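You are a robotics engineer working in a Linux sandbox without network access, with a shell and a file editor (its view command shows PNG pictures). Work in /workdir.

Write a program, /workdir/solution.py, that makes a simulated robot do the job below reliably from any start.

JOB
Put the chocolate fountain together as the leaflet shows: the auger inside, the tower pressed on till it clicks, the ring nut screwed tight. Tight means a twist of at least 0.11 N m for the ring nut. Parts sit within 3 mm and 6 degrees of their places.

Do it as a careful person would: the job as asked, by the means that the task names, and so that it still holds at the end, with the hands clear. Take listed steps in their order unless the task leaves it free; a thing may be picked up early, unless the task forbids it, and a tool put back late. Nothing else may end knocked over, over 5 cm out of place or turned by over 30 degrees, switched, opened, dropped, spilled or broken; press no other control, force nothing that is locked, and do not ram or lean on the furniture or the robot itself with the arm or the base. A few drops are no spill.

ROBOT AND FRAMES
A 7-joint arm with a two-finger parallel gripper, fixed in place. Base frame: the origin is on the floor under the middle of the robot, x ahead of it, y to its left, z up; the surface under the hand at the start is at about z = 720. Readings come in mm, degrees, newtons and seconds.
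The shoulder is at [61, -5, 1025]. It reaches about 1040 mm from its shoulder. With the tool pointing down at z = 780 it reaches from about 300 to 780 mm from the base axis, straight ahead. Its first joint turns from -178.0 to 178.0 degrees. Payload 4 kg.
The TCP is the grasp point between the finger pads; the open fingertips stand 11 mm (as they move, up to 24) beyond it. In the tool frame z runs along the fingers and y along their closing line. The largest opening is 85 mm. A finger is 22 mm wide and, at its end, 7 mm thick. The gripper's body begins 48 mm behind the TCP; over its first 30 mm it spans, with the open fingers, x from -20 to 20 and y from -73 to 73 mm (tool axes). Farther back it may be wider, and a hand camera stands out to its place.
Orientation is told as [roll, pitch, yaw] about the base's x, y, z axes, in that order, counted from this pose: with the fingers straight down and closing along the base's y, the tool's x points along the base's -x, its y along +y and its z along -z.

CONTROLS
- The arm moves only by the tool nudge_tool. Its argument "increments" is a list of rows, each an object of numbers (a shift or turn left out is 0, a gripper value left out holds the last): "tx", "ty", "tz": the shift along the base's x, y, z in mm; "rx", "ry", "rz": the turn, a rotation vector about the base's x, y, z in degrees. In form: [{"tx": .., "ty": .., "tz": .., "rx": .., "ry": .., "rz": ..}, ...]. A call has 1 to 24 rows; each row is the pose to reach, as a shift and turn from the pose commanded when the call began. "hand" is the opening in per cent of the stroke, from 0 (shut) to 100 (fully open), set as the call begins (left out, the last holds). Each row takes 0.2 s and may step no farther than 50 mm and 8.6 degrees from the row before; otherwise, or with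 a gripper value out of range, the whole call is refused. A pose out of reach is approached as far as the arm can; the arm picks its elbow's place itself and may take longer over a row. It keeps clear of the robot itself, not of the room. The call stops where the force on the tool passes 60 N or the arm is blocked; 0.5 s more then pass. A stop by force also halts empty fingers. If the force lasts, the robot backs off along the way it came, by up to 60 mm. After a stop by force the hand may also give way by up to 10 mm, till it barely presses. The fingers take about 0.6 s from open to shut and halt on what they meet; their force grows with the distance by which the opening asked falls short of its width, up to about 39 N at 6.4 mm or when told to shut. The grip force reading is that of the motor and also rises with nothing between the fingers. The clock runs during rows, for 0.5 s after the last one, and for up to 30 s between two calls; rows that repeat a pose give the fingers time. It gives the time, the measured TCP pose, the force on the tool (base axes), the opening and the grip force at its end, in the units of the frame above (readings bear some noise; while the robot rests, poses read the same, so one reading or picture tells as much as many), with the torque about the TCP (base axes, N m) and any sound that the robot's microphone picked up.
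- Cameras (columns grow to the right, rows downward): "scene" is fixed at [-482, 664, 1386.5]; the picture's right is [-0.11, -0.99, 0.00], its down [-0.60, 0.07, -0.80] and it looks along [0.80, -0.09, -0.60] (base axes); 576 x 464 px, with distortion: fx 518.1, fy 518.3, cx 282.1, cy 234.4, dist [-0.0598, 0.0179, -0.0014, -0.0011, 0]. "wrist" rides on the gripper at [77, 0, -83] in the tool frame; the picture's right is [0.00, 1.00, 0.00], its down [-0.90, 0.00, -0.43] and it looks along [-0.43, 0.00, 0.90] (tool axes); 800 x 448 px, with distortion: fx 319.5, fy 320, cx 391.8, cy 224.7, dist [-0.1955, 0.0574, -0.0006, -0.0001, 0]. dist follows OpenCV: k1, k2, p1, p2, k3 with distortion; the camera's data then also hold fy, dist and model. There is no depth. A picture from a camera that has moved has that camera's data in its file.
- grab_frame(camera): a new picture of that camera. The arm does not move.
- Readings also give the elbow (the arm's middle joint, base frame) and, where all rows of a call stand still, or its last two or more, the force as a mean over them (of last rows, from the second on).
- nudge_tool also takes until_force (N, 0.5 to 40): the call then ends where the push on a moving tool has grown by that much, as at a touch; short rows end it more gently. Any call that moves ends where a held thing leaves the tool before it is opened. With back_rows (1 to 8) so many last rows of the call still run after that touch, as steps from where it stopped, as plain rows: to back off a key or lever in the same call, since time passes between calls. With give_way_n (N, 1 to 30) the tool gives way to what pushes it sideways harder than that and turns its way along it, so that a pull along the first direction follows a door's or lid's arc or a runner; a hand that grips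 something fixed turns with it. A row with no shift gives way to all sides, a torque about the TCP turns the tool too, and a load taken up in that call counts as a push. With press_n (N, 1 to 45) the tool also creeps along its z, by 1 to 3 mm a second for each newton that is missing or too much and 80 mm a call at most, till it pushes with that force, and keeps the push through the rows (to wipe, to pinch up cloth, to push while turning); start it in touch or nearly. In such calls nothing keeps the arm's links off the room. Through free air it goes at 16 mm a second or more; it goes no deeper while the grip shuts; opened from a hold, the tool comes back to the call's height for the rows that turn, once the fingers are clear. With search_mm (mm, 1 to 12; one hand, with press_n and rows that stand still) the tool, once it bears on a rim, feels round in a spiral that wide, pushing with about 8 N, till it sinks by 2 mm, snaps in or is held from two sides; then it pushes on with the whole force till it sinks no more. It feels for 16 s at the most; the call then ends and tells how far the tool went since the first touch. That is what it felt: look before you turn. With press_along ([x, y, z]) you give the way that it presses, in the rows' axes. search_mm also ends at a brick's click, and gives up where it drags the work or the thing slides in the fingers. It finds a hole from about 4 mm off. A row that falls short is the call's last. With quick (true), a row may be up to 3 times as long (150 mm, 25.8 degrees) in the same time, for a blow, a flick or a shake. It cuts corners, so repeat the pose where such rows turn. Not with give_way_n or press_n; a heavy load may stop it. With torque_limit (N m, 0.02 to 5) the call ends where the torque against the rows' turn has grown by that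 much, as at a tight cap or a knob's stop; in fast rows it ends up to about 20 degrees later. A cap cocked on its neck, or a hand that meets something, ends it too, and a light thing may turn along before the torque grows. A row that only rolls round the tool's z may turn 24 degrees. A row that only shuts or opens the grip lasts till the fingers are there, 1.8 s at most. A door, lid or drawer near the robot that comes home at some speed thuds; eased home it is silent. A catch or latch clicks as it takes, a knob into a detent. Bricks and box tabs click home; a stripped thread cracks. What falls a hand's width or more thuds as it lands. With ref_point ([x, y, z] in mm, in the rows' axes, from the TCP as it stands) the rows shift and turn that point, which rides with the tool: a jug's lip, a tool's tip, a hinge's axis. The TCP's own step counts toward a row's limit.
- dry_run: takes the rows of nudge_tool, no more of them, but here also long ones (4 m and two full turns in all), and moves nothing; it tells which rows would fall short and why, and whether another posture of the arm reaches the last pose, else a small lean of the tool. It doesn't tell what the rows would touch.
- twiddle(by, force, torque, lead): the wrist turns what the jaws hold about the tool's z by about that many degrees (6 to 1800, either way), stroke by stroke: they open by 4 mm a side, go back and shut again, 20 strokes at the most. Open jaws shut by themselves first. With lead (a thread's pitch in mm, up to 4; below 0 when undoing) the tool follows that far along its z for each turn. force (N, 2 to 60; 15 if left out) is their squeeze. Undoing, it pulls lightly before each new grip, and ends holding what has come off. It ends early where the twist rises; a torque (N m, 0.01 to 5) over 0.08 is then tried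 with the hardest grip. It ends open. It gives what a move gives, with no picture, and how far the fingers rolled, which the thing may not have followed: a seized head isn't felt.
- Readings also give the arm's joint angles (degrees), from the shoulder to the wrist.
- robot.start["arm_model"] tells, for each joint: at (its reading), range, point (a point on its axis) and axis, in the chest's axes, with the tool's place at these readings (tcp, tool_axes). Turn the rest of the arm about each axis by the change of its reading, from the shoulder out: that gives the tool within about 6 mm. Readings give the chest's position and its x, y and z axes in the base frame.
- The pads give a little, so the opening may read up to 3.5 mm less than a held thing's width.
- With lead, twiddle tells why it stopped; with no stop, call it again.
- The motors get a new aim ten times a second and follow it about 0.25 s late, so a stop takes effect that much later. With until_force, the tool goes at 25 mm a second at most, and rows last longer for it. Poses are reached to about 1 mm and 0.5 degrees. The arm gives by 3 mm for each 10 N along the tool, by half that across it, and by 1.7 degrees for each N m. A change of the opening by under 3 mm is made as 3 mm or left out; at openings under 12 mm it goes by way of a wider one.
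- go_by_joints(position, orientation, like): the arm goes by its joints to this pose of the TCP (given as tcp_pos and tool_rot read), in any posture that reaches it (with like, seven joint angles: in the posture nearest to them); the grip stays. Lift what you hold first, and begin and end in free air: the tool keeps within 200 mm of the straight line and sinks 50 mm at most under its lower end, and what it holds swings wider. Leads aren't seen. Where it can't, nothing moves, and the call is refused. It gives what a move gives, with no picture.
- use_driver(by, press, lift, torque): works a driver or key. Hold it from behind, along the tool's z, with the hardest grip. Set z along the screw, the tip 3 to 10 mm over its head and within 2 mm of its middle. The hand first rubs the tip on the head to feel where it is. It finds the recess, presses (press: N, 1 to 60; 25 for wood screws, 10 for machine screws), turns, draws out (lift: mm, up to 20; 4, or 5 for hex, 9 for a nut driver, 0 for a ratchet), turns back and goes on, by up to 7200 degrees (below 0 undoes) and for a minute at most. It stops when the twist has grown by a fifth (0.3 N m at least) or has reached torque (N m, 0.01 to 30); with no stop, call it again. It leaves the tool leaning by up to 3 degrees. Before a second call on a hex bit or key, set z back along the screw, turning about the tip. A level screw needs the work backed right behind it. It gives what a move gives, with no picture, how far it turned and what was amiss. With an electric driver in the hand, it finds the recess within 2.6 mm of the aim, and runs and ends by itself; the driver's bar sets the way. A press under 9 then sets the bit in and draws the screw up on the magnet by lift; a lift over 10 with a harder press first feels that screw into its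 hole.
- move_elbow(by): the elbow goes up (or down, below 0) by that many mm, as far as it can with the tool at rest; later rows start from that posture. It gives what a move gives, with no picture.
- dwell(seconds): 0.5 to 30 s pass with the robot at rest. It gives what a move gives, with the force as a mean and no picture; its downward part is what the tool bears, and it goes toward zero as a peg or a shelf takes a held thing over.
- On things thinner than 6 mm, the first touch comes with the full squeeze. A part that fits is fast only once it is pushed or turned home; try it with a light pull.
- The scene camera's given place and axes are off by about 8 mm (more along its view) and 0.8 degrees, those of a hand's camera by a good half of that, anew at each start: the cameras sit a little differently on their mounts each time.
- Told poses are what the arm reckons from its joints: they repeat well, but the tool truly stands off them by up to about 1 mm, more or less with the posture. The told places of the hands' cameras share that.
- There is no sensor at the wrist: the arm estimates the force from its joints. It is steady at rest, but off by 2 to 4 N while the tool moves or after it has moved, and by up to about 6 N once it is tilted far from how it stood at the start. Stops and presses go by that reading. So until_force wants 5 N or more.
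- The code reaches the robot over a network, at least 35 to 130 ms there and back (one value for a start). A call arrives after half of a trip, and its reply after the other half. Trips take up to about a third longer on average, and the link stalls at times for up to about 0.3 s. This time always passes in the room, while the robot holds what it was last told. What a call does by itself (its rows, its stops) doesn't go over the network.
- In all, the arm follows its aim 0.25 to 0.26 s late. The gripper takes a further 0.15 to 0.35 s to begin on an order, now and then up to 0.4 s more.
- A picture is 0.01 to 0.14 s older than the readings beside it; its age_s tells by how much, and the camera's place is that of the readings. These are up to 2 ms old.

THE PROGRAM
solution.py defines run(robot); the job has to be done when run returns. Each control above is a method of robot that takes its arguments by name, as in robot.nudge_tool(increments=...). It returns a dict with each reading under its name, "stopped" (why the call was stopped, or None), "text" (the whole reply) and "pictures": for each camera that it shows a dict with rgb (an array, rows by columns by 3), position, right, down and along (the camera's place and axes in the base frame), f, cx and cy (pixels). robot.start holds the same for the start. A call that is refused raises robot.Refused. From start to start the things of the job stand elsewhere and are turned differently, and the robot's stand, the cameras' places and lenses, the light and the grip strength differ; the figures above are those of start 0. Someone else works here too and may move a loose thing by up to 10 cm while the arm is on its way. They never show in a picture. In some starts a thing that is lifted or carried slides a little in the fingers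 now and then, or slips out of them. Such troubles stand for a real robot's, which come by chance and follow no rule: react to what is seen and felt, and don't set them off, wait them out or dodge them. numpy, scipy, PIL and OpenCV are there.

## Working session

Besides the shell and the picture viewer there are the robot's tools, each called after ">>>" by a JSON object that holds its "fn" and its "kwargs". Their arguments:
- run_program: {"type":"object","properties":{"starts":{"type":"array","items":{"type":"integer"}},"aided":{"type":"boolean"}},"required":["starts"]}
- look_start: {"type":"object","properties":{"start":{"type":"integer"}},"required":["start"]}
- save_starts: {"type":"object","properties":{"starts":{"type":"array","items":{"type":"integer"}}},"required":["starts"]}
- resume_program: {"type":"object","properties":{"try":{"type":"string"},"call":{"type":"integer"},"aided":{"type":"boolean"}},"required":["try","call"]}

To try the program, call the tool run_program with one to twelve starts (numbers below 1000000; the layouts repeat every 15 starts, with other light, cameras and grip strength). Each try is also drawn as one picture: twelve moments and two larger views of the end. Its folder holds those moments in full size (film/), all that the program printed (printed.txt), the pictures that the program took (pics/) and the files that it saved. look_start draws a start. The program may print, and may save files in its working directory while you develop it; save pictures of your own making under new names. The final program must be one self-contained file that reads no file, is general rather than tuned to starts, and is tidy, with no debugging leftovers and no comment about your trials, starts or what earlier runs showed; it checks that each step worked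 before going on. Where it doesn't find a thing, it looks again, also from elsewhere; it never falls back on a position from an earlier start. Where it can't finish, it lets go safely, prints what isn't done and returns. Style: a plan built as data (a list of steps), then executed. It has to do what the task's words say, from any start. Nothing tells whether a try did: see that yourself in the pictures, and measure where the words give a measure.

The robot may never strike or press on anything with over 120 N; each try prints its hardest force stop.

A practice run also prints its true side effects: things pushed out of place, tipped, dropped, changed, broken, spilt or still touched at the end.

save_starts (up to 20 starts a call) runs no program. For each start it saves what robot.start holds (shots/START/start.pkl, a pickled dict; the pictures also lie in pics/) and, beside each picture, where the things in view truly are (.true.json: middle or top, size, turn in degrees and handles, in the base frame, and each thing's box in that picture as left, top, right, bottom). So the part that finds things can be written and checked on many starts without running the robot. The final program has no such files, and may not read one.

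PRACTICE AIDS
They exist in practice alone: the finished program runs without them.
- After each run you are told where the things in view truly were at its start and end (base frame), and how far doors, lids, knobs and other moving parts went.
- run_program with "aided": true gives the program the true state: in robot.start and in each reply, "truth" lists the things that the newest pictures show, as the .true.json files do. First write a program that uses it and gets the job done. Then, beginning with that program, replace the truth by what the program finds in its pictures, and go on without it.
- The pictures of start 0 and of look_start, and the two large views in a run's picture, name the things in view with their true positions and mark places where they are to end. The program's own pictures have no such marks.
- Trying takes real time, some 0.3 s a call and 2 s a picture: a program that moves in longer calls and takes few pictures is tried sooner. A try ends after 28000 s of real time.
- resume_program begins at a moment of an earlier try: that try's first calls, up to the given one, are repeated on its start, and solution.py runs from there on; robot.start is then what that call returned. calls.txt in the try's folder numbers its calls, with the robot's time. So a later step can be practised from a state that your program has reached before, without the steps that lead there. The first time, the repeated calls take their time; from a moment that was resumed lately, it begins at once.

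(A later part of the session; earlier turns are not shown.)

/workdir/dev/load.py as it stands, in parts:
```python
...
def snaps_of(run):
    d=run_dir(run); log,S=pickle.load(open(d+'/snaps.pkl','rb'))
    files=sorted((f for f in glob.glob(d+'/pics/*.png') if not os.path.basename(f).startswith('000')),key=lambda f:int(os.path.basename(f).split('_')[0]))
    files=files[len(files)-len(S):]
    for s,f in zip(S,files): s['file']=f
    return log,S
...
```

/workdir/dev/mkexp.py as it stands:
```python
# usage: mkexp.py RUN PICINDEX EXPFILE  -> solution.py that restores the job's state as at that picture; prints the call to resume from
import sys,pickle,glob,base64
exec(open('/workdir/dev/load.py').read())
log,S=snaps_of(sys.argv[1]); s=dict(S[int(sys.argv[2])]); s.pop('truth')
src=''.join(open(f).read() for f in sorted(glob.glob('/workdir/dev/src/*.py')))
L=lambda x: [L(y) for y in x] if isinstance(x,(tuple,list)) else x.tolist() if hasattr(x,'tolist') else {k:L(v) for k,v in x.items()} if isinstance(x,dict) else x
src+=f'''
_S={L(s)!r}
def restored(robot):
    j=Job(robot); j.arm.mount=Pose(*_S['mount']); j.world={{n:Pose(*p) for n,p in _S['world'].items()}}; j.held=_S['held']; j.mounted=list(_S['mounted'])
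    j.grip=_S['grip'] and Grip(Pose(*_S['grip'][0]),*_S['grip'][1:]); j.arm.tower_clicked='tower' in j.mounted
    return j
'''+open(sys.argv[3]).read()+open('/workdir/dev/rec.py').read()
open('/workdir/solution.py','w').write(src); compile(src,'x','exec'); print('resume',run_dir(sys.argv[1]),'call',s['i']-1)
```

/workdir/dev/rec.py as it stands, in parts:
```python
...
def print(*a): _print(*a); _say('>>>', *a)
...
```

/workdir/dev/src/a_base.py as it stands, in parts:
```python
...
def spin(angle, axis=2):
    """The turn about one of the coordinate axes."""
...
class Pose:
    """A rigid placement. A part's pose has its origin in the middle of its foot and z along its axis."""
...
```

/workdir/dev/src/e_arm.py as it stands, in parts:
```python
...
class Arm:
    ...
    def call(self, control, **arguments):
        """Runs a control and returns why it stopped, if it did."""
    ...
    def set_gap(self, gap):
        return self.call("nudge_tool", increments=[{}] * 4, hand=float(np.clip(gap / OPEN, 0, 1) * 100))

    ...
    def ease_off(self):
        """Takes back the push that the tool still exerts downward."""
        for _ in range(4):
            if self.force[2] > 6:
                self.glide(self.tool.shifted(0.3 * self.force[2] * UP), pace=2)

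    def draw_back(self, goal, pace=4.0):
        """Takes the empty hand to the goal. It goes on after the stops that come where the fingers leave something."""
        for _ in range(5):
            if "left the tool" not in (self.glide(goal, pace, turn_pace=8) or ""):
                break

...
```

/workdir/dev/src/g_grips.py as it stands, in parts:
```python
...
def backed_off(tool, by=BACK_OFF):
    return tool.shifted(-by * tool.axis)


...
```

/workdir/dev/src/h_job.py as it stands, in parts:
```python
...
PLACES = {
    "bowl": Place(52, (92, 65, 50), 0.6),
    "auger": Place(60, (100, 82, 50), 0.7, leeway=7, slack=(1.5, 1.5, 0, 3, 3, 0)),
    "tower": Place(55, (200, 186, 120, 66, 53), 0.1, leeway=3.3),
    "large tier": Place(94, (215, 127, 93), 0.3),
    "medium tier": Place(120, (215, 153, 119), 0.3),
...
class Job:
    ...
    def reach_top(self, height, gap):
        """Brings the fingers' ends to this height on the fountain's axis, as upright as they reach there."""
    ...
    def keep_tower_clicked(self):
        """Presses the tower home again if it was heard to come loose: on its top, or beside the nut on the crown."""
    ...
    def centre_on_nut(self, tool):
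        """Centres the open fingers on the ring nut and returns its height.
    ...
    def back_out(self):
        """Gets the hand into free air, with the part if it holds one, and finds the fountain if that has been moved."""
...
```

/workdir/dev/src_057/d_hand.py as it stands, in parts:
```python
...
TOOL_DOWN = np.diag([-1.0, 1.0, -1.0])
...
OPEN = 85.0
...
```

>>> {"fn": "run_program", "kwargs": {"starts": [1001,1002,1003,1004,1005,1006,1007,1008,1009,1010,1011,1012], "aided": true}}

```text
start 1001: the program ran to its end; ended at 935 s after 527 calls; force stops 0; side effects: none; picture: runs/061_start1001/film.png
truly, at the start (base frame, mm): crown middle [11.0, 728.0, 725.0], turned 15.0 degrees; fountain bowl middle [212.0, 672.0, 745.0], turned -45.0 degrees; auger middle [495.0, 452.0, 787.0], turned -45.0 degrees; large tier middle [444.0, 249.0, 739.0], turned 63.0 degrees; medium tier middle [180.0, 520.0, 739.0], turned -45.0 degrees; small tier middle [336.0, 357.0, 739.0], turned -45.0 degrees; fountain tower middle [546.0, 481.0, 748.0], turned 75.0 degrees; ring nut middle [492.0, 555.0, 735.0], turned 172.0 degrees
truly, at the end (base frame, mm): crown middle [357.0, 527.0, 912.0], turned -42.0 degrees; fountain bowl middle [357.0, 527.0, 797.0], turned -71.0 degrees; auger middle [357.0, 527.0, 847.0], turned -34.0 degrees; large tier middle [357.0, 527.0, 834.0], turned 40.0 degrees; medium tier middle [357.0, 527.0, 860.0], turned -41.0 degrees; small tier middle [357.0, 527.0, 886.0], turned -88.0 degrees; fountain tower middle [357.0, 527.0, 854.0], turned 120.0 degrees; ring nut middle [357.0, 527.0, 921.0], turned 142.0 degrees; fountain base middle [357.0, 527.0, 763.0], turned -45.0 degrees; chocolate fountain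 kit board middle [325.0, 495.0, 730.0], turned -45.0 degrees
put the crown on: the crown has left the fingers
set the ring nut on its thread: the ring nut has to be taken another way
screw the ring nut tight: the tower has come loose
The fountain is put together.

start 1002: the program ran to its end; ended at 1015 s after 571 calls; force stops 0; side effects: none; picture: runs/061_start1002/film.png
truly, at the start (base frame, mm): crown middle [467.0, 548.0, 731.0], turned -25.0 degrees; fountain bowl middle [675.0, 485.0, 745.0], turned -4.0 degrees; auger middle [670.0, 120.0, 787.0], turned -90.0 degrees; large tier middle [561.0, -46.0, 739.0], turned -151.0 degrees; medium tier middle [495.0, 390.0, 739.0], turned -90.0 degrees; small tier middle [471.0, 195.0, 739.0], turned -67.0 degrees; fountain tower middle [733.0, -28.0, 747.0], turned 49.0 degrees; ring nut middle [742.0, 250.0, 735.0], turned 119.0 degrees
truly, at the end (base frame, mm): crown middle [625.0, 271.0, 912.0], turned -158.0 degrees; fountain bowl middle [625.0, 270.0, 797.0], turned 18.0 degrees; auger middle [625.0, 270.0, 847.0], turned -70.0 degrees; large tier middle [625.0, 270.0, 834.0], turned 167.0 degrees; medium tier middle [625.0, 270.0, 860.0], turned 157.0 degrees; small tier middle [625.0, 270.0, 886.0], turned -131.0 degrees; fountain tower middle [625.0, 270.0, 854.0], turned 101.0 degrees; ring nut middle [625.0, 270.0, 921.0], turned -151.0 degrees; fountain base middle [625.0, 270.0, 763.0], turned -90.0 degrees; chocolate fountain kit board middle [580.0, 270.0, 730.0], turned -90.0 degrees
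slide the small tier down the tower: the fingers did not shut on the small tier as planned
screw the ring nut tight: the tower has come loose
The fountain is put together.

start 1003: the program ran to its end; ended at 1063 s after 625 calls; force stops 0; side effects: none; picture: runs/061_start1003/film.png
truly, at the start (base frame, mm): crown middle [99.0, 591.0, 731.0], turned 114.0 degrees; fountain bowl middle [283.0, 672.0, 745.0], turned -45.0 degrees; auger middle [566.0, 453.0, 787.0], turned -45.0 degrees; large tier middle [494.0, 255.0, 739.0], turned -134.0 degrees; medium tier middle [251.0, 520.0, 739.0], turned -45.0 degrees; small tier middle [337.0, 376.0, 739.0], turned -38.0 degrees; fountain tower middle [606.0, 334.0, 748.0], turned 98.0 degrees; ring nut middle [672.0, 391.0, 737.0], turned 168.0 degrees; chocolate fountain kit board middle [396.0, 495.0, 730.0], turned -45.0 degrees; fountain base middle [428.0, 527.0, 763.0], turned -45.0 degrees
truly, at the end (base frame, mm): crown middle [428.0, 527.0, 912.0], turned 144.0 degrees; fountain bowl middle [427.0, 527.0, 797.0], turned -69.0 degrees; auger middle [428.0, 527.0, 847.0], turned -30.0 degrees; large tier middle [428.0, 527.0, 834.0], turned -42.0 degrees; medium tier middle [427.0, 527.0, 860.0], turned 5.0 degrees; small tier middle [428.0, 526.0, 886.0], turned 11.0 degrees; fountain tower middle [428.0, 527.0, 854.0], turned -23.0 degrees; ring nut middle [428.0, 527.0, 921.0], turned -121.0 degrees; fountain base middle [428.0, 527.0, 763.0], turned -45.0 degrees; chocolate fountain kit board middle [396.0, 495.0, 730.0], turned -45.0 degrees
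put the crown on: the crown has left the fingers
screw the ring nut tight: the tower has come loose
screw the ring nut tight: the tower has come loose
The fountain is put together.

start 1004: the program ran to its end; ended at 1053 s after 593 calls; force stops 0; side effects: none; picture: runs/061_start1004/film.png
truly, at the start (base frame, mm): crown middle [392.0, 543.0, 730.0], turned 112.0 degrees; fountain bowl middle [610.0, 418.0, 745.0], turned 8.0 degrees; auger middle [620.0, 70.0, 787.0], turned -90.0 degrees; large tier middle [435.0, -93.0, 738.0], turned 119.0 degrees; medium tier middle [445.0, 340.0, 739.0], turned -90.0 degrees; small tier middle [378.0, 217.0, 739.0], turned -14.0 degrees; fountain tower middle [753.0, -33.0, 742.0], turned 103.0 degrees; ring nut middle [696.0, 102.0, 734.0], turned -111.0 degrees; fountain base middle [575.0, 220.0, 763.0], turned -90.0 degrees; chocolate fountain kit board middle [530.0, 220.0, 730.0], turned -90.0 degrees
truly, at the end (base frame, mm): crown middle [576.0, 219.0, 912.0], turned -114.0 degrees; fountain bowl middle [576.0, 220.0, 797.0], turned -28.0 degrees; auger middle [575.0, 220.0, 847.0], turned -81.0 degrees; large tier middle [576.0, 220.0, 834.0], turned 13.0 degrees; medium tier middle [576.0, 219.0, 860.0], turned 94.0 degrees; small tier middle [575.0, 220.0, 886.0], turned 129.0 degrees; fountain tower middle [575.0, 220.0, 854.0], turned 129.0 degrees; ring nut middle [575.0, 220.0, 921.0], turned 86.0 degrees; fountain base middle [575.0, 220.0, 763.0], turned -90.0 degrees; chocolate fountain kit board middle [530.0, 220.0, 730.0], turned -90.0 degrees
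set the ring nut on its thread: the ring nut has left the fingers
screw the ring nut tight: the tower has come loose
screw the ring nut tight: the tower has come loose
The fountain is put together.

start 1005: the program ran to its end; ended at 1498 s after 816 calls; force stops 0; side effects: none; picture: runs/061_start1005/film.png
truly, at the start (base frame, mm): crown middle [2.0, 691.0, 731.0], turned 21.0 degrees; fountain bowl middle [177.0, 778.0, 745.0], turned -45.0 degrees; auger middle [460.0, 559.0, 787.0], turned -45.0 degrees; large tier middle [421.0, 392.0, 739.0], turned -45.0 degrees; medium tier middle [145.0, 626.0, 739.0], turned -45.0 degrees; small tier middle [265.0, 455.0, 739.0], turned 13.0 degrees; fountain tower middle [544.0, 439.0, 748.0], turned 160.0 degrees; ring nut middle [331.0, 328.0, 734.0], turned -134.0 degrees; chocolate fountain kit board middle [290.0, 601.0, 730.0], turned -45.0 degrees; fountain base middle [322.0, 633.0, 763.0], turned -45.0 degrees
truly, at the end (base frame, mm): crown middle [322.0, 634.0, 912.0], turned -61.0 degrees; fountain bowl middle [322.0, 634.0, 797.0], turned -80.0 degrees; auger middle [322.0, 633.0, 847.0], turned -36.0 degrees; large tier middle [323.0, 633.0, 834.0], turned -98.0 degrees; medium tier middle [323.0, 634.0, 860.0], turned -88.0 degrees; small tier middle [323.0, 634.0, 886.0], turned 30.0 degrees; fountain tower middle [322.0, 633.0, 854.0], turned -145.0 degrees; ring nut middle [322.0, 633.0, 921.0], turned 66.0 degrees; fountain base middle [322.0, 633.0, 763.0], turned -45.0 degrees; chocolate fountain kit board middle [290.0, 601.0, 730.0], turned -45.0 degrees; chocolate fountain leaflet middle [437.0, 834.0, 853.0], turned -44.0 degrees
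press the tower on over the auger: the tower has left the fingers
screw the ring nut tight: the tower has come loose
screw the ring nut tight: the tower has come loose
screw the ring nut tight: the tower has come loose
screw the ring nut tight: the tower has come loose
screw the ring nut tight: the tower has come loose
The fountain is put together.

start 1006: the program ran to its end; ended at 1132 s after 702 calls; force stops 0; side effects: none; picture: runs/061_start1006/film.png
truly, at the start (base frame, mm): crown middle [440.0, 479.0, 731.0], turned 151.0 degrees; fountain bowl middle [625.0, 425.0, 745.0], turned -90.0 degrees; auger middle [670.0, 70.0, 787.0], turned -90.0 degrees; large tier middle [468.0, -52.0, 739.0], turned -83.0 degrees; medium tier middle [495.0, 340.0, 739.0], turned -90.0 degrees; small tier middle [451.0, 143.0, 739.0], turned -25.0 degrees; fountain tower middle [677.0, -75.0, 748.0], turned 3.0 degrees; ring nut middle [738.0, 179.0, 735.0], turned -97.0 degrees; fountain base middle [625.0, 220.0, 763.0], turned -90.0 degrees; chocolate fountain kit board middle [580.0, 220.0, 730.0], turned -90.0 degrees
truly, at the end (base frame, mm): crown middle [626.0, 220.0, 912.0], turned 12.0 degrees; fountain bowl middle [626.0, 221.0, 797.0], turned -122.0 degrees; auger middle [626.0, 221.0, 847.0], turned -80.0 degrees; large tier middle [625.0, 220.0, 834.0], turned -137.0 degrees; medium tier middle [625.0, 220.0, 860.0], turned 115.0 degrees; small tier middle [625.0, 220.0, 886.0], turned -97.0 degrees; fountain tower middle [626.0, 220.0, 854.0], turned 83.0 degrees; ring nut middle [626.0, 220.0, 921.0], turned -63.0 degrees; fountain base middle [626.0, 220.0, 763.0], turned -90.0 degrees; chocolate fountain kit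 board middle [580.0, 220.0, 730.0], turned -90.0 degrees
screw the ring nut tight: the tower has come loose
screw the ring nut tight: the tower has come loose
The fountain is put together.

start 1007: the program ran to its end; ended at 947 s after 550 calls; force stops 0; side effects: none; picture: runs/061_start1007/film.png
truly, at the start (base frame, mm): crown middle [426.0, 480.0, 725.0], turned 155.0 degrees; fountain bowl middle [575.0, 325.0, 745.0], turned -90.0 degrees; auger middle [620.0, -30.0, 787.0], turned -91.0 degrees; large tier middle [429.0, -167.0, 739.0], turned 44.0 degrees; medium tier middle [445.0, 240.0, 739.0], turned -90.0 degrees; small tier middle [426.0, 47.0, 739.0], turned -173.0 degrees; fountain tower middle [590.0, -77.0, 748.0], turned 95.0 degrees; ring nut middle [688.0, -244.0, 731.0], turned -43.0 degrees; chocolate fountain kit board middle [530.0, 120.0, 730.0], turned -90.0 degrees; fountain base middle [575.0, 120.0, 763.0], turned -90.0 degrees
truly, at the end (base frame, mm): crown middle [575.0, 120.0, 912.0], turned -88.0 degrees; fountain bowl middle [576.0, 120.0, 797.0], turned -130.0 degrees; auger middle [575.0, 120.0, 847.0], turned -81.0 degrees; large tier middle [575.0, 119.0, 834.0], turned -97.0 degrees; medium tier middle [575.0, 120.0, 860.0], turned 37.0 degrees; small tier middle [575.0, 120.0, 886.0], turned 15.0 degrees; fountain tower middle [575.0, 120.0, 854.0], turned -9.0 degrees; ring nut middle [575.0, 120.0, 921.0], turned 101.0 degrees; fountain base middle [575.0, 120.0, 763.0], turned -90.0 degrees; chocolate fountain kit board middle [530.0, 120.0, 730.0], turned -90.0 degrees
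screw the ring nut tight: the tower has come loose
screw the ring nut tight: the tower has come loose
The fountain is put together.

start 1008: the program ran to its end; ended at 1174 s after 635 calls; force stops 0; side effects: none; picture: runs/061_start1008/film.png
truly, at the start (base frame, mm): crown middle [-5.0, 730.0, 731.0], turned -94.0 degrees; fountain bowl middle [141.0, 813.0, 745.0], turned -45.0 degrees; auger middle [424.0, 594.0, 787.0], turned -45.0 degrees; large tier middle [445.0, 405.0, 739.0], turned -161.0 degrees; medium tier middle [110.0, 661.0, 739.0], turned -45.0 degrees; small tier middle [269.0, 453.0, 739.0], turned 110.0 degrees; fountain tower middle [506.0, 563.0, 748.0], turned -55.0 degrees; ring nut middle [385.0, 529.0, 737.0], turned 75.0 degrees
truly, at the end (base frame, mm): crown middle [285.0, 670.0, 912.0], turned -38.0 degrees; fountain bowl middle [285.0, 669.0, 797.0], turned -84.0 degrees; auger middle [285.0, 669.0, 847.0], turned -31.0 degrees; large tier middle [285.0, 670.0, 834.0], turned 25.0 degrees; medium tier middle [285.0, 669.0, 860.0], turned 11.0 degrees; small tier middle [285.0, 670.0, 886.0], turned -45.0 degrees; fountain tower middle [285.0, 669.0, 854.0], turned -35.0 degrees; ring nut middle [285.0, 669.0, 921.0], turned 112.0 degrees; fountain base middle [285.0, 669.0, 763.0], turned -46.0 degrees; chocolate fountain kit board middle [254.0, 637.0, 730.0], turned -45.0 degrees
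screw the ring nut tight: the tower has come loose
The fountain is put together.

start 1009: the program ran to its end; ended at 874 s after 485 calls; force stops 0; side effects: none; picture: runs/061_start1009/film.png
truly, at the start (base frame, mm): crown middle [496.0, 509.0, 729.0], turned 110.0 degrees; fountain bowl middle [675.0, 375.0, 745.0], turned -90.0 degrees; auger middle [720.0, 20.0, 787.0], turned -89.0 degrees; large tier middle [526.0, -158.0, 738.0], turned -73.0 degrees; medium tier middle [545.0, 290.0, 739.0], turned -90.0 degrees; small tier middle [497.0, 129.0, 739.0], turned -67.0 degrees; fountain tower middle [768.0, 10.0, 747.0], turned 112.0 degrees; ring nut middle [735.0, -126.0, 737.0], turned 90.0 degrees
truly, at the end (base frame, mm): crown middle [676.0, 170.0, 912.0], turned -75.0 degrees; fountain bowl middle [675.0, 170.0, 797.0], turned -123.0 degrees; auger middle [675.0, 170.0, 847.0], turned -70.0 degrees; large tier middle [675.0, 170.0, 834.0], turned -145.0 degrees; medium tier middle [675.0, 170.0, 860.0], turned 107.0 degrees; small tier middle [675.0, 170.0, 886.0], turned 129.0 degrees; fountain tower middle [675.0, 170.0, 854.0], turned 132.0 degrees; ring nut middle [675.0, 170.0, 921.0], turned -42.0 degrees; fountain base middle [675.0, 170.0, 763.0], turned -90.0 degrees; chocolate fountain kit board middle [630.0, 170.0, 730.0], turned -90.0 degrees
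screw the ring nut tight: the tower has come loose
The fountain is put together.

start 1010: the program ran to its end; ended at 889 s after 510 calls; force stops 0; side effects: none; picture: runs/061_start1010/film.png
truly, at the start (base frame, mm): crown middle [436.0, 473.0, 731.0], turned -171.0 degrees; fountain bowl middle [621.0, 379.0, 745.0], turned -13.0 degrees; auger middle [620.0, 20.0, 787.0], turned -90.0 degrees; large tier middle [408.0, -83.0, 739.0], turned -85.0 degrees; medium tier middle [445.0, 290.0, 739.0], turned -90.0 degrees; small tier middle [436.0, 97.0, 739.0], turned -21.0 degrees; fountain tower middle [556.0, -118.0, 748.0], turned 9.0 degrees; ring nut middle [590.0, -30.0, 737.0], turned 169.0 degrees; fountain base middle [575.0, 170.0, 763.0], turned -90.0 degrees; chocolate fountain kit board middle [530.0, 170.0, 730.0], turned -90.0 degrees
truly, at the end (base frame, mm): crown middle [575.0, 170.0, 912.0], turned -93.0 degrees; fountain bowl middle [575.0, 171.0, 797.0], turned -56.0 degrees; auger middle [575.0, 170.0, 847.0], turned -70.0 degrees; large tier middle [575.0, 170.0, 834.0], turned 25.0 degrees; medium tier middle [575.0, 170.0, 860.0], turned 19.0 degrees; small tier middle [575.0, 170.0, 886.0], turned 128.0 degrees; fountain tower middle [575.0, 170.0, 854.0], turned 40.0 degrees; ring nut middle [575.0, 170.0, 921.0], turned -109.0 degrees; fountain base middle [575.0, 170.0, 763.0], turned -90.0 degrees; chocolate fountain kit board middle [530.0, 170.0, 730.0], turned -90.0 degrees
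screw the ring nut tight: the tower has come loose
The fountain is put together.

start 1011: the program ran to its end; ended at 929 s after 555 calls; force stops 0; side effects: none; picture: runs/061_start1011/film.png
truly, at the start (base frame, mm): crown middle [17.0, 585.0, 731.0], turned 138.0 degrees; fountain bowl middle [177.0, 636.0, 745.0], turned -45.0 degrees; auger middle [460.0, 417.0, 787.0], turned -45.0 degrees; large tier middle [397.0, 282.0, 739.0], turned -175.0 degrees; medium tier middle [145.0, 484.0, 739.0], turned -45.0 degrees; small tier middle [212.0, 356.0, 739.0], turned -114.0 degrees; fountain tower middle [607.0, 214.0, 742.0], turned -142.0 degrees; ring nut middle [623.0, 331.0, 735.0], turned 146.0 degrees; fountain base middle [322.0, 491.0, 763.0], turned -45.0 degrees; chocolate fountain kit board middle [290.0, 460.0, 730.0], turned -45.0 degrees
truly, at the end (base frame, mm): crown middle [322.0, 492.0, 912.0], turned -41.0 degrees; fountain bowl middle [322.0, 492.0, 797.0], turned -79.0 degrees; auger middle [322.0, 492.0, 847.0], turned -30.0 degrees; large tier middle [322.0, 492.0, 834.0], turned 40.0 degrees; medium tier middle [322.0, 492.0, 860.0], turned 158.0 degrees; small tier middle [322.0, 491.0, 886.0], turned 59.0 degrees; fountain tower middle [322.0, 492.0, 854.0], turned 13.0 degrees; ring nut middle [322.0, 492.0, 921.0], turned 21.0 degrees; fountain base middle [322.0, 492.0, 763.0], turned -45.0 degrees; chocolate fountain kit board middle [290.0, 460.0, 730.0], turned -45.0 degrees
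screw the ring nut tight: the tower has come loose
The fountain is put together.

start 1012: the program ran to its end; ended at 1058 s after 547 calls; force stops 0; side effects: none; picture: runs/061_start1012/film.png
truly, at the start (base frame, mm): crown middle [59.0, 618.0, 729.0], turned 78.0 degrees; fountain bowl middle [283.0, 672.0, 745.0], turned -45.0 degrees; auger middle [566.0, 453.0, 787.0], turned -45.0 degrees; large tier middle [554.0, 284.0, 739.0], turned -133.0 degrees; medium tier middle [251.0, 520.0, 739.0], turned -45.0 degrees; small tier middle [391.0, 353.0, 739.0], turned -35.0 degrees; fountain tower middle [656.0, 504.0, 742.0], turned 47.0 degrees; ring nut middle [313.0, 405.0, 737.0], turned -53.0 degrees; fountain base middle [428.0, 527.0, 763.0], turned -45.0 degrees; chocolate fountain kit board middle [396.0, 495.0, 730.0], turned -45.0 degrees
truly, at the end (base frame, mm): crown middle [429.0, 527.0, 912.0], turned -6.0 degrees; fountain bowl middle [428.0, 527.0, 797.0], turned -69.0 degrees; auger middle [428.0, 527.0, 847.0], turned -8.0 degrees; large tier middle [428.0, 526.0, 833.0], turned -24.0 degrees; medium tier middle [429.0, 527.0, 859.0], turned -94.0 degrees; small tier middle [429.0, 527.0, 885.0], turned 2.0 degrees; fountain tower middle [428.0, 527.0, 854.0], turned -55.0 degrees; ring nut middle [428.0, 527.0, 921.0], turned -87.0 degrees; fountain base middle [428.0, 527.0, 763.0], turned -45.0 degrees; chocolate fountain kit board middle [396.0, 495.0, 730.0], turned -45.0 degrees
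stand the auger on the shaft: the auger has left the fingers
slide the large tier down the tower: the large tier has left the fingers
The fountain is put together.
```

```bash
cd /workdir; ls dev | tr '\n' ' '; echo; for r in $(ls -d runs/0[0-4]* | sed 's/_start.*//' | uniq); do f=$(ls -d ${r}_* | head -1)/solution.py; echo -n "$(basename $r):$(grep -c give_way $f)/$(grep -c torque_limit $f) "; done; echo; grep -n -B8 -A3 "did not shut" runs/061_start1002/log.txt | cut -c1-170; grep -n -B4 -A3 "another way" runs/061_start1001/log.txt | cut -c1-170
```

```text
ba.py calls.py drops.py dump.py e0.py e1.py ed.py final_058.py kin_test.py lib0.py lib1.py load.py mk.sh mkd.sh mkexp.py mont.py moves.py ov.py rec.py rz.py src src_047 src_052 src_057 sum.sh t_carry.py t_find.py t_grip.py t_plan.py t_rand.py t_rz.py tw.py tws.py worlds x_auger.py x_tight.py x_tower.py 
002:/ 003:0/0 004:0/0 005:0/0 006:0/0 007:0/0 008:0/0 009:0/0 010:0/1 011:0/0 012:0/0 013:0/0 014:0/0 015:0/0 016:0/0 017:0/0 018:0/0 019:0/0 020:0/0 021:0/0 022:0/0 023:0/0 024:0/0 025:0/0 026:0/0 027:0/0 028:0/0 029:0/0 030:0/0 031:0/0 032:0/0 033:0/0 034:0/1 035:0/0 036:0/0 037:0/0 038:0/0 039:0/0 040:0/0 041:0/0 042:0/0 043:0/0 044:0/0 045:0/0 046:0/0 047:0/0 048:0/0 049:0/0 
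55-[247 p43 439s]   gap 45.9
56-[252 p44 446s]   grip [-0.4  0.2 -0.2] 0.1deg sup 0.81 at [  0.1  -0.2 214.7] tilt 0.2 ERR [-1.1 -0.1  0.4] tilt 0/0
57-[260 p44 456s]   lower [  0.1  -0.1 215.7] -> [ -0.2   0.2 152.8] F [ 1.2 -0.2  0.4]
58-[262 p45 458s]   grip [ 0.5  0.1 -0.1] 0.0deg sup 0.78 at [ -0.1   0.3 153.1] tilt 0.2 ERR [-0.8 -0.6  0.7] tilt 0/0
59-[263 p45 463s]   lower [ -0.1   0.3 153.1] -> [  0.2  -0.2 120.2] F [1.6 1.6 4.1]
60-[267 p46 468s]   SEAT medium tier ('[-0.1 -0.2  0.1] 1.8deg', '0.61') ERR [-0.8  0.5  0.7] tilt 2/0 ERR [-0.9  0.4  1.1] tilt 0/0
61-[271 p47 474s] TAKE small tier cost 31 lean 15 open 58 [  32.   48.    0.   92.   11.   53. -150.]
62-[277 p48 488s]   close look 0.83 [ 0.   0.1 -0. ] 0.2deg ERR [-1.3  0.8  1.3] tilt 0/0
63:[285 p48 499s] >>> slide the small tier down the tower: the fingers did not shut on the small tier as planned
64-[301 p52 524s] SEARCHED {'small tier': ([485.0, 173.0, 740.0], 0)}
65-[301 p52 524s] TAKE small tier cost 31 lean 15 open 58 [  29.   48.    0.   92.   12.   52. -148.]
66-[305 p53 536s]   close look 0.85 [-0.4 -0.3 -0. ] 0.5deg ERR [-1.6  0.9  1.4] tilt 0/0
76-[320 p56 548s]   lower [  0.5   0.7 205.3] -> [ -0.   -0.2 180.7] F [0.5 0.3 1.9]
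77-[324 p57 553s]   SEAT crown ('[ 0.4 -0.1 -0.7] 2.0deg', '0.62') ERR [0.2 0.8 1.1] tilt 2/0 ERR [-0.   0.8  1.8] tilt 0/0
78-[327 p58 557s] TAKE ring nut cost 26 lean 3 open 56 [52. 78.  0. 21. -0. 84. -2.]
79-[332 p59 567s]   close look 0.66 [-1.2 -1.2  0. ] 1.3deg ERR [-0.7  1.   0.7] tilt 12/12
80:[332 p59 567s] >>> set the ring nut on its thread: the ring nut has to be taken another way
81-[337 p60 577s] TAKE ring nut cost 42 lean 30 open 56 [ 39.  79.   0.  25. -30.  83.  83.]
82-[342 p61 589s]   close look 0.68 [ 0.2  0.2 -0. ] 0.8deg ERR [-0.4  1.   0.7] tilt 12/12
83-[348 p62 598s]   grip [ 0.4  0.4 -0.7] 0.3deg sup 0.59 at [133.3  27.5  32.9] tilt 11.7 ERR [0.1 0.9 1.7] tilt 12/12grep: runs/002_start1/solution.py: No such file or directory
grep: runs/002_start1/solution.py: No such file or directory
```

```bash
cd /workdir; for s in 1005 1010; do echo == $s; grep -E "NUT|twiddle|heard (pop|snap)" runs/061_start$s/log.txt | sed 's/ERR.*//; s/it ended after.*//' | cut -c1-165 | tail -42 | head -30; done; grep -c TOUCH runs/061_*/log.txt | tr '\n' ' '
```

```text
== 1005
[221 p46 497s] nudge_tool heard snap |  [322.6, 632.2, 950.7] [-1.1, -1.9, 21.0] 17.2 
[434 p79 832s]   NUT h 189.4 [ -0.3  -0.2 189.4] tool [-0.1 -1.2 17.7] J7 84 
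[437 p79 840s] twiddle heard pop | it has come off its thread and is still held [322.0, 632.7, 947.8] [1.0, 0.8, 0.7] 39.6 60.0
[438 p79 842s] nudge_tool heard snap |  [322.1, 632.7, 947.8] [1.3, 1.1, 0.7] 52.4 
[451 p81 859s]   NUT h 188.5 [ -0.4   0.5 188.5] tool [ 0.2 -0.1 18.1] J7 84 
[454 p81 884s] twiddle heard None |  [321.3, 633.0, 947.1] [0.2, 0.8, 1.9] 58.3 300.0
[462 p83 897s]   NUT h 186.9 [ -0.3   0.3 186.9] tool [ 0.2 -0.  17.5] J7 83 
[465 p83 905s] twiddle heard pop | it has come off its thread and is still held [322.4, 631.4, 946.7] [0.5, 0.8, 0.1] 39.6 60.0
[466 p83 907s] nudge_tool heard snap |  [322.4, 631.4, 946.7] [1.0, 1.1, -0.1] 52.4 
[479 p85 924s]   NUT h 186.7 [ -0.    0.3 186.7] tool [-0.6 -0.1 16.6] J7 83 
[482 p85 932s] twiddle heard pop | it has come off its thread and is still held [322.1, 632.4, 945.6] [0.5, 1.3, 2.0] 39.6 60.0
[483 p85 934s] nudge_tool heard snap |  [322.2, 632.4, 945.7] [0.7, 1.4, 2.0] 52.4 
[493 p87 948s]   NUT h 186.2 [ -0.1   0.2 186.2] tool [ 0.2 -0.1 17.8] J7 83 
[496 p87 956s] twiddle heard pop | it has come off its thread and is still held [322.7, 632.1, 946.3] [-0.1, -0.2, -0.3] 39.6 41.0
[509 p89 974s]   NUT h 186.1 [ -0.1   0.1 186.1] tool [ 0.1  0.3 17.5] J7 83 
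[512 p89 1000s] twiddle heard None |  [322.4, 632.6, 945.2] [0.4, 1.1, 1.3] 59.5 300.0
[523 p91 1016s]   NUT h 184.5 [ -0.    0.1 184.5] tool [ 0.  -0.1 17.5] J7 82 
[526 p91 1028s] twiddle heard None |  [322.3, 632.7, 943.4] [0.3, 0.1, 1.3] 58.8 201.0
[539 p93 1048s]   NUT h 183.5 [  0.2  -0.1 183.5] tool [-0.5  0.3 17. ] J7 82 
[555 p94 1074s] nudge_tool heard snap |  [323.7, 632.1, 937.7] [-0.7, -4.4, 21.7] 47.2 
[580 p97 1108s]   NUT h 183.1 [ -0.2  -0.2 183.1] tool [ 0.1 -0.4 18.2] J7 83 
[583 p97 1116s] twiddle heard pop | it has come off its thread and is still held [322.3, 630.9, 942.6] [0.2, 0.8, 1.5] 39.6 60.0
[597 p99 1135s]   NUT h 182.8 [ -0.1   0.  182.8] tool [ 0.6 -0.4 18.1] J7 83 
[610 p100 1162s] nudge_tool heard snap |  [322.9, 632.7, 937.8] [-1.6, -4.4, 22.3] 46.8 
[633 p103 1194s]   NUT h 182.5 [ -0.7   0.1 182.5] tool [-0.1  0.1 17.4] J7 83 
[636 p103 1200s] twiddle heard pop | it has come off its thread and is still held [323.1, 631.9, 941.9] [0.3, 1.8, 0.7] 39.6 1.0
[650 p105 1220s]   NUT h 182.4 [ -1.1  -0.3 182.4] tool [-0.5 -0.3 16.5] J7 83 
[666 p106 1247s] nudge_tool heard snap |  [323.3, 631.8, 938.0] [-1.8, -2.9, 21.9] 46.8 
[691 p109 1281s]   NUT h 182.7 [ -0.8   0.3 182.7] tool [ 0.7  0.5 17.1] J7 83 
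[693 p109 1284s] nudge_tool heard pop |  [322.8, 631.6, 943.2] [0.5, 0.4, 2.3] 40.0 
== 1010
[154 p26 254s] nudge_tool heard snap |  [577.2, 160.6, 851.5] [-5.2, -7.6, 20.6] 42.0 
[379 p60 595s]   NUT h 190.1 [ -0.1   0.1 190.1] tool [ 0.4  0.1 17.7] J7 75 
[382 p60 619s] twiddle heard None |  [574.8, 170.7, 949.3] [0.4, -1.6, -0.9] 58.8 300.0
[393 p62 634s]   NUT h 188.9 [ -0.5  -0.3 188.9] tool [ 0.3 -0.2 17.5] J7 74 
[396 p62 645s] twiddle heard pop | it has come off its thread and is still held [575.6, 171.2, 947.5] [0.1, -0.1, -0.5] 39.6 169.0
[397 p62 647s] nudge_tool heard snap |  [575.6, 171.2, 947.5] [0.1, -0.3, -0.6] 52.8 
[407 p64 662s]   NUT h 187.9 [ -0.2   0.  187.9] tool [-0.   0.2 17.6] J7 74 
[410 p64 688s] twiddle heard pop |  [575.0, 170.6, 946.7] [0.3, -1.1, 0.2] 60.0 300.0
[423 p66 704s]   NUT h 186.9 [ -1.1   0.2 186.9] tool [ 0.1 -0.3 17. ] J7 73 
[426 p66 729s] twiddle heard None |  [574.2, 170.3, 944.3] [-0.6, -1.7, -0.7] 58.8 300.0
[437 p68 745s]   NUT h 185.4 [ -0.9  -0.5 185.4] tool [ 0.2  0.  17.5] J7 73 
[440 p68 770s] twiddle heard None |  [574.3, 170.2, 944.0] [-0.3, -1.2, 0.0] 58.8 300.0
[449 p70 784s]   NUT h 184.1 [ -0.9   0.1 184.1] tool [ 0.1  0.1 17.8] J7 73 
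[460 p71 808s] nudge_tool heard snap |  [575.1, 171.7, 938.5] [-4.9, -2.3, 24.1] 43.5 
[488 p74 843s]   NUT h 184.1 [  0.1  -0.  184.1] tool [-0.2  0.2 16.9] J7 75 
[491 p74 857s] twiddle heard None | the twist at the wrist rose to the torque asked for [575.1, 171.0, 944.3] [0.8, -2.6, 0.7] 58.8 2.0
[504 p76 875s]   NUT h 184.0 [  0.1  -0.  184. ] tool [-0.1  0.5 17.4] J7 74 
runs/061_start1001/log.txt:3 runs/061_start1002/log.txt:4 runs/061_start1003/log.txt:4 runs/061_start1004/log.txt:5 runs/061_start1005/log.txt:4 runs/061_start1006/log.txt:12 runs/061_start1007/log.txt:5 runs/061_start1008/log.txt:4 runs/061_start1009/log.txt:1 runs/061_start1010/log.txt:3 runs/061_start1011/log.txt:5 runs/061_start1012/log.txt:3 
```

```bash
cd /workdir; export OMP_NUM_THREADS=1; cat > dev/x_pop.py <<'E'
def stroke(j,angle,opts,close_opts,gap):
    a=j.arm; pops=[]
    def note(stage):
        if not a.tower_clicked and not pops: pops.append(stage)
    a.set_gap(43); f0=a.force.copy()
    a.call('nudge_tool',increments=[{}]*6,hand=gap/OPEN*100,**close_opts); note('close'); f1=a.force-f0; p0=a.tool.p.copy(); g=a.gap
    if not pops:
        if opts.get('press_n'): a.call('nudge_tool',increments=[{}]*5,**opts); note('press')
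        n=20; ax=a.tool.axis
        rows=[dict(zip(('rx','ry','rz'),map(float,ax*angle*(k+1)/n))) for k in range(n)]
        if not opts:
            for k,r in enumerate(rows): r['tz']=-2*angle/360*(k+1)/n
        s=a.call('nudge_tool',increments=rows,**opts); note('roll')
    else: s=None
    f2=a.force-f0; d=a.tool.p-p0
    if opts.get('press_n'): a.ease_off(); note('ease')
    a.set_gap(50)
    print('  ',angle,pops,'gap',g,'F',f1,f2,'moved',d,(s or '')[:30])
    return pops
def run(robot):
    j=restored(robot); j.mounted=list(PLACES)
    V={'plain':({}, {}, 39.6),'give':(dict(give_way_n=1),dict(give_way_n=1),39.6),'press':(dict(press_n=10),{},36)}
    for rep in range(3):
      for name,(o,c,gap) in V.items():
        try:
            j.keep_tower_clicked()
            tool=j.reach_top(203,50); h=j.centre_on_nut(tool); print(name,'h %.1f'%h)
            order=(120,-120) if h>187.5 else (120,-120,-60)
            for k,angle in enumerate(((240,-120) if h>189.3 else ())+(120,-120)*3):
                if stroke(j,min(angle,200),o,c,gap): break
            j.arm.draw_back(backed_off(j.arm.tool,30))
        except Trouble as t: print(t); j.back_out()
E
python3 dev/mkexp.py 061_start1010 58 dev/x_pop.py; grep -n "p5[789] " runs/061_start1010/log.txt | cut -c1-140; python3 - <<'E'
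exec(open('/workdir/dev/load.py').read())
log,S=snaps_of('061_start1010')
for k in (56,57,58,59): print(k,S[k]['held'],S[k]['mounted'][-1],S[k]['tool'][0],S[k]['gap'])
E
```

```text
resume /workdir/runs/061_start1010 call 359
79:[355 p57 566s]   SEAT ring nut ('[-0.  -0.5 -0.1] 0.4deg', '0.72') ERR [-1.7  0.3  0.9] tilt 0/0 ERR [-0.6  0.7  1. ] tilt 0/0
56 ring nut crown [572.9 170.6 964.4] 39.3
57 None crown [ 565.7  167.2 1004.1] 56.1
58 None ring nut [574.7 170.9 982.3] 50.1
59 None ring nut [574.6 169.7 947.2] 50.1
```

>>> {"fn": "resume_program", "kwargs": {"try": "061_start1010", "call": 359, "aided": true}}

```text
start 1010: the program ran to its end; ended at 1143 s after 335 calls; force stops 0; side effects: none; picture: runs/062_start1010/film.png
truly, at the start (base frame, mm): crown middle [436.0, 473.0, 731.0], turned -171.0 degrees; fountain bowl middle [621.0, 379.0, 745.0], turned -13.0 degrees; auger middle [620.0, 20.0, 787.0], turned -90.0 degrees; large tier middle [408.0, -83.0, 739.0], turned -85.0 degrees; medium tier middle [445.0, 290.0, 739.0], turned -90.0 degrees; small tier middle [436.0, 97.0, 739.0], turned -21.0 degrees; fountain tower middle [556.0, -118.0, 748.0], turned 9.0 degrees; ring nut middle [590.0, -30.0, 737.0], turned 169.0 degrees; fountain base middle [575.0, 170.0, 763.0], turned -90.0 degrees; chocolate fountain kit board middle [530.0, 170.0, 730.0], turned -90.0 degrees
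truly, at the end (base frame, mm): crown middle [575.0, 170.0, 912.0], turned 141.0 degrees; fountain bowl middle [575.0, 171.0, 797.0], turned -56.0 degrees; auger middle [575.0, 170.0, 847.0], turned -70.0 degrees; large tier middle [574.0, 170.0, 833.0], turned -102.0 degrees; medium tier middle [575.0, 170.0, 859.0], turned -107.0 degrees; small tier middle [575.0, 170.0, 885.0], turned 4.0 degrees; fountain tower middle [575.0, 170.0, 854.0], turned -86.0 degrees; ring nut middle [575.0, 170.0, 925.0], turned 128.0 degrees; fountain base middle [575.0, 170.0, 763.0], turned -90.0 degrees; chocolate fountain kit board middle [530.0, 170.0, 730.0], turned -90.0 degrees; chocolate fountain leaflet middle [871.0, 163.0, 853.0], turned -95.0 degrees
plain h 190.0
   200 [] gap 40.5 F [2.  1.1 0.2] [ 1.3  0.7 -0.6] moved [ 0.1  0.4 -1.2] 
   -120 [] gap 39.6 F [1.3 0.1 0.2] [ 0.4 -0.6 -0.6] moved [-0.8 -0.3  0.8] 
   120 [] gap 39.9 F [-0.1  0.1  0.1] [-0.6  0.   0. ] moved [ 0.5  0.  -0.2] 
   -120 [] gap 40.5 F [ 3.  -0.4 -1.3] [0.2 0.8 0.6] moved [-0.1  0.   0.8] 
   120 [] gap 39.9 F [-0.1 -0.2  0.1] [ 2.1 -0.3 -0.5] moved [ 0.   0.3 -0.4] 
   -120 [] gap 39.9 F [ 0.5 -0.2  0. ] [-0.3 -1.3  2. ] moved [-0.4 -0.2  0.4] 
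   120 [] gap 39.3 F [0.  0.  0.3] [ 0.7  1.5 -1.3] moved [ 0.5  0.1 -0.6] 
   -120 [] gap 39.9 F [0.2 0.1 0. ] [-0.4 -1.8 -0.6] moved [-0.5 -0.8  0.4] 
give h 189.8
   200 ['roll'] gap 39.9 F [0.8 0.1 0.5] [ 0.9 -0.1 -1.1] moved [ 2.4 -1.  -3.2] 
press h 189.6
   200 ['close'] gap 39.6 F [ 0.8 -0.9  0.3] [ 0.8 -0.9  0.3] moved [0. 0. 0.] 
plain h 189.5
   200 ['roll'] gap 39.9 F [2.8 0.6 0. ] [ 1.1  0.2 -0.7] moved [-0.9 -0.1 -0.6] 
give h 189.1
   120 ['roll'] gap 39.9 F [-0.3 -0.9  1. ] [-0.7 -1.1  1. ] moved [ 4.6  2.4 -1.1] 
press h 189.0
   120 ['close'] gap 38.7 F [0.  0.5 1.9] [0.  0.5 1.9] moved [0. 0. 0.] 
plain h 188.8
   120 [] gap 39.9 F [1.4 0.4 0.1] [-0.5 -0.3  0. ] moved [ 0.   0.4 -0.1] 
   -120 [] gap 40.5 F [0.  1.8 0.2] [ 2.3 -0.4  0.4] moved [ 0.9  0.3 -0.1] 
   120 ['roll'] gap 39.6 F [ 1.8  0.7 -1.4] [-0.3  0.6 -2.2] moved [-0.3 -0.3 -0.8] 
give h 188.3
   120 ['roll'] gap 40.5 F [2.3 0.8 0.2] [0.6 0.2 0.1] moved [-0.8 -0.5 -0.3] 
press h 188.4
   120 ['close'] gap 39.6 F [1.4 0.  2.1] [1.4 0.  2.1] moved [0. 0. 0.]
```

```bash
cd /workdir; for r in 028 029 030 031 032 033 034 035 036 037 038 039 040 041; do f=$(ls -d runs/${r}_* | head -1); echo "== $r $(ls -d runs/${r}_* | wc -l)"; grep -h "twiddle" $f/solution.py | grep -v "name == 'twiddle'" | tail -2 | sed 's/^ *//' | cut -c1-210; done; cat $(ls -d runs/034_* | head -1)/printed.txt | head -24 | cut -c1-170
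```

```text
== 028 1
stopped = self.arm.call("twiddle", by=90, force=2.5, torque=NUT_TORQUE, lead=THREAD_PITCH) or ""
== 029 1
stopped = self.arm.call("twiddle", by=90, force=2.5, torque=NUT_TORQUE, lead=THREAD_PITCH) or ""
== 030 1
stopped = self.arm.call("twiddle", by=90, force=2.5, torque=NUT_TORQUE, lead=THREAD_PITCH) or ""
s=a.call('twiddle',by=90,force=2.5,torque=0.2,lead=4) or ''
== 031 1
stopped = self.arm.call("twiddle", by=90, force=2.5, torque=NUT_TORQUE, lead=THREAD_PITCH) or ""
== 032 1
stopped = self.arm.call("twiddle", by=90, force=2.5, torque=NUT_TORQUE, lead=THREAD_PITCH) or ""
== 033 1
stopped = self.arm.call("twiddle", by=90, force=2.5, torque=NUT_TORQUE, lead=THREAD_PITCH) or ""
== 034 1
stopped = self.arm.call("twiddle", by=90, force=2.5, torque=NUT_TORQUE, lead=THREAD_PITCH) or ""
== 035 1
stopped = self.arm.call("twiddle", by=90, force=2.5, torque=NUT_TORQUE, lead=THREAD_PITCH) or ""
s=a.call('twiddle',by=by,force=f,torque=0.2,lead=2) or ''; r=_R.log[-1][2]; dp=a.tool.p-p; ok=a.tower_clicked
== 036 1
stopped = self.arm.call("twiddle", by=90, force=2.5, torque=NUT_TORQUE, lead=THREAD_PITCH) or ""
s=a.call('twiddle',by=by,force=f,torque=0.2,lead=2) or ''; r=_R.log[-1][2]; dp=a.tool.p-p; ok=a.tower_clicked
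== 037 1
stopped = self.arm.call("twiddle", by=90, force=2.5, torque=NUT_TORQUE, lead=THREAD_PITCH) or ""
else: s=a.call('twiddle',by=100,force=2,torque=0.2,lead=2) or ''
== 038 1
stopped = self.arm.call("twiddle", by=90, force=2.5, torque=NUT_TORQUE, lead=THREAD_PITCH) or ""
== 039 1
stopped = self.arm.call("twiddle", by=90, force=2.5, torque=NUT_TORQUE, lead=THREAD_PITCH) or ""
== 040 1
stopped = self.arm.call("twiddle", by=90, force=2.5, torque=NUT_TORQUE, lead=THREAD_PITCH) or ""
s=a.call('twiddle',by=by,force=f,torque=tq,lead=2 if by>0 else -2) or ''; r=_R.log[-1][2]; ok=a.tower_clicked
== 041 1
stopped = self.arm.call("twiddle", by=90, force=2.5, torque=NUT_TORQUE, lead=THREAD_PITCH) or ""
s=a.call('twiddle',by=by,force=f,torque=tq,lead=2 if by>0 else -2) or ''; r=_R.log[-1][2]; ok=a.tower_clicked
```

```bash
cd /workdir; export OMP_NUM_THREADS=1; cat > dev/x_pop.py <<'E'
def run(robot):
    j=restored(robot); j.mounted=list(PLACES); a=j.arm
    def rep(tag,p,q): print(tag,'moved',(a.tool.p-p).round(2).tolist(),'J',(a.joints-q).round(2).tolist(),'clicked',a.tower_clicked,'gap',a.gap)
    def gbj(tool,like):
        return a.call('go_by_joints',position=tool.p.tolist(),orientation=Rotation.from_matrix(tool.R@TOOL_DOWN).as_euler('xyz',degrees=True).tolist(),like=list(map(float,like)))
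    tool=j.reach_top(203,50); j.centre_on_nut(tool)
    for angle in (120,-120):
        p,q=a.tool.p,a.joints; ax=a.tool.axis
        a.call('nudge_tool',increments=[dict(zip(('rx','ry','rz'),map(float,ax*angle*(k+1)/10))) for k in range(10)]); rep('nudge',p,q)
    T=a.tool; q0=a.joints
    for angle in (0,120,0,120,0):
        p,q=a.tool.p,a.joints; t=_R.t
        gbj(T@Pose(R=spin(angle)),q0-angle*np.eye(7)[6]); rep('gbj %d %.1fs'%(angle,_R.t-t),p,q)
    for angle in (120,-120,120,-120):
        p,q=a.tool.p,a.joints; ax=T.axis
        a.call('nudge_tool',increments=[dict(zip(('rx','ry','rz'),map(float,ax*angle*(k+1)/10))) for k in range(10)]); rep('exact nudge',p,q)
    for rep_ in range(4):
        j.keep_tower_clicked()
        if rep_: tool=j.reach_top(203,50)
        h=j.centre_on_nut(tool); print('h %.1f'%h)
        for by in ((300,) if h>189 else ())+(240,-240)*2:
            for g in (43,39.6): a.set_gap(g)
            p,q=a.tool.p,a.joints
            s=a.call('twiddle',by=by,force=2,torque=0.2); r=_R.log[-1][2]; rep(f"twiddle {by} {r.get('fingers rolled')} {r.get('strokes')} {s} {r.get('heard')}",p,q)
            if a.gap<48: a.set_gap(52)
            if not a.tower_clicked: break
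        a.draw_back(backed_off(a.tool,30))
E
python3 dev/mkexp.py 061_start1010 58 dev/x_pop.py
```

```text
resume /workdir/runs/061_start1010 call 359
```

>>> {"fn": "resume_program", "kwargs": {"try": "061_start1010", "call": 359, "aided": true}}

```text
start 1010: the program ran to its end; ended at 924 s after 178 calls; force stops 0; side effects: none; picture: runs/063_start1010/film.png
truly, at the start (base frame, mm): crown middle [436.0, 473.0, 731.0], turned -171.0 degrees; fountain bowl middle [621.0, 379.0, 745.0], turned -13.0 degrees; auger middle [620.0, 20.0, 787.0], turned -90.0 degrees; large tier middle [408.0, -83.0, 739.0], turned -85.0 degrees; medium tier middle [445.0, 290.0, 739.0], turned -90.0 degrees; small tier middle [436.0, 97.0, 739.0], turned -21.0 degrees; fountain tower middle [556.0, -118.0, 748.0], turned 9.0 degrees; ring nut middle [590.0, -30.0, 737.0], turned 169.0 degrees; fountain base middle [575.0, 170.0, 763.0], turned -90.0 degrees; chocolate fountain kit board middle [530.0, 170.0, 730.0], turned -90.0 degrees
truly, at the end (base frame, mm): crown middle [575.0, 170.0, 912.0], turned -128.0 degrees; fountain bowl middle [575.0, 171.0, 797.0], turned -56.0 degrees; auger middle [575.0, 170.0, 847.0], turned -70.0 degrees; large tier middle [575.0, 170.0, 833.0], turned -10.0 degrees; medium tier middle [575.0, 170.0, 859.0], turned -17.0 degrees; small tier middle [575.0, 170.0, 885.0], turned 92.0 degrees; fountain tower middle [575.0, 170.0, 854.0], turned 4.0 degrees; ring nut middle [575.0, 170.0, 925.0], turned -155.0 degrees; fountain base middle [575.0, 170.0, 763.0], turned -90.0 degrees; chocolate fountain kit board middle [530.0, 170.0, 730.0], turned -90.0 degrees; chocolate fountain leaflet middle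 [871.0, 163.0, 853.0], turned -95.0 degrees
nudge moved [0.2, -0.4, 0.2] J [15.6, -2.1, 28.8, 1.0, -18.6, -1.2, -106.2] clicked True gap 50.1
nudge moved [-0.1, -0.1, -0.2] J [-16.2, 2.0, -29.5, -0.5, 18.8, 0.6, 106.2] clicked True gap 50.1
gbj 0 0.8s moved [-0.3, -0.1, 0.0] J [0.0, -0.1, 0.1, 0.1, 0.0, 0.0, -0.2] clicked True gap 50.1
gbj 120 6.8s moved [0.5, 0.3, -0.5] J [1.3, -0.3, 2.4, 0.1, -1.6, -0.5, -118.7] clicked True gap 50.1
gbj 0 6.7s moved [0.1, -0.4, -0.2] J [-1.8, 0.6, -3.3, -0.2, 1.9, 0.5, 118.5] clicked True gap 50.1
gbj 120 6.8s moved [-0.2, 0.1, 0.4] J [1.6, -0.7, 3.1, 0.3, -1.9, -0.5, -118.4] clicked True gap 50.1
gbj 0 6.7s moved [0.1, -0.1, -0.1] J [-1.6, 0.6, -3.1, -0.2, 2.2, 0.5, 118.2] clicked True gap 50.1
exact nudge moved [0.0, 0.3, 0.8] J [16.0, -2.3, 29.0, 0.7, -18.6, -1.1, -106.0] clicked True gap 50.1
exact nudge moved [-0.2, 0.0, -1.0] J [-16.2, 2.3, -29.4, -0.5, 18.7, 0.9, 106.2] clicked True gap 50.1
exact nudge moved [-0.2, 0.6, 1.1] J [16.2, -2.4, 29.2, 0.5, -18.4, -1.0, -106.5] clicked True gap 50.1
exact nudge moved [0.2, -1.2, -0.9] J [-16.3, 2.6, -29.4, -0.8, 18.6, 1.4, 106.3] clicked True gap 50.1
h 189.9
twiddle 300 300.0 3 None None moved [0.3, 0.2, -0.8] J [15.0, -2.3, 27.9, 0.9, -18.0, -1.4, -106.7] clicked True gap 58.8
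twiddle 240 97.0 2 it has come off its thread and is still held pop moved [0.3, -0.1, -0.2] J [12.9, 1.7, 23.4, 0.6, -14.4, 2.0, -86.5] clicked False gap 39.6
twiddle -240 -240.0 2 None pop moved [-0.7, 0.1, 0.5] J [-31.5, 1.7, -58.5, -1.3, 37.1, -0.2, 212.4] clicked False gap 58.8
h 189.7
twiddle 300 145.0 2 it has come off its thread and is still held pop moved [0.8, 0.8, -1.7] J [19.2, -1.2, 34.8, 0.4, -21.7, 0.0, -128.7] clicked False gap 38.7
h 189.2
twiddle 300 300.0 3 None pop moved [0.2, 0.2, -0.9] J [14.9, -1.8, 27.5, 0.6, -17.9, -0.8, -107.0] clicked False gap 58.5
h 188.5
twiddle 240 98.0 2 it has come off its thread and is still held pop moved [-1.5, 0.4, -0.9] J [12.9, -2.2, 23.6, 1.0, -15.0, -1.5, -87.1] clicked False gap 39.3
```

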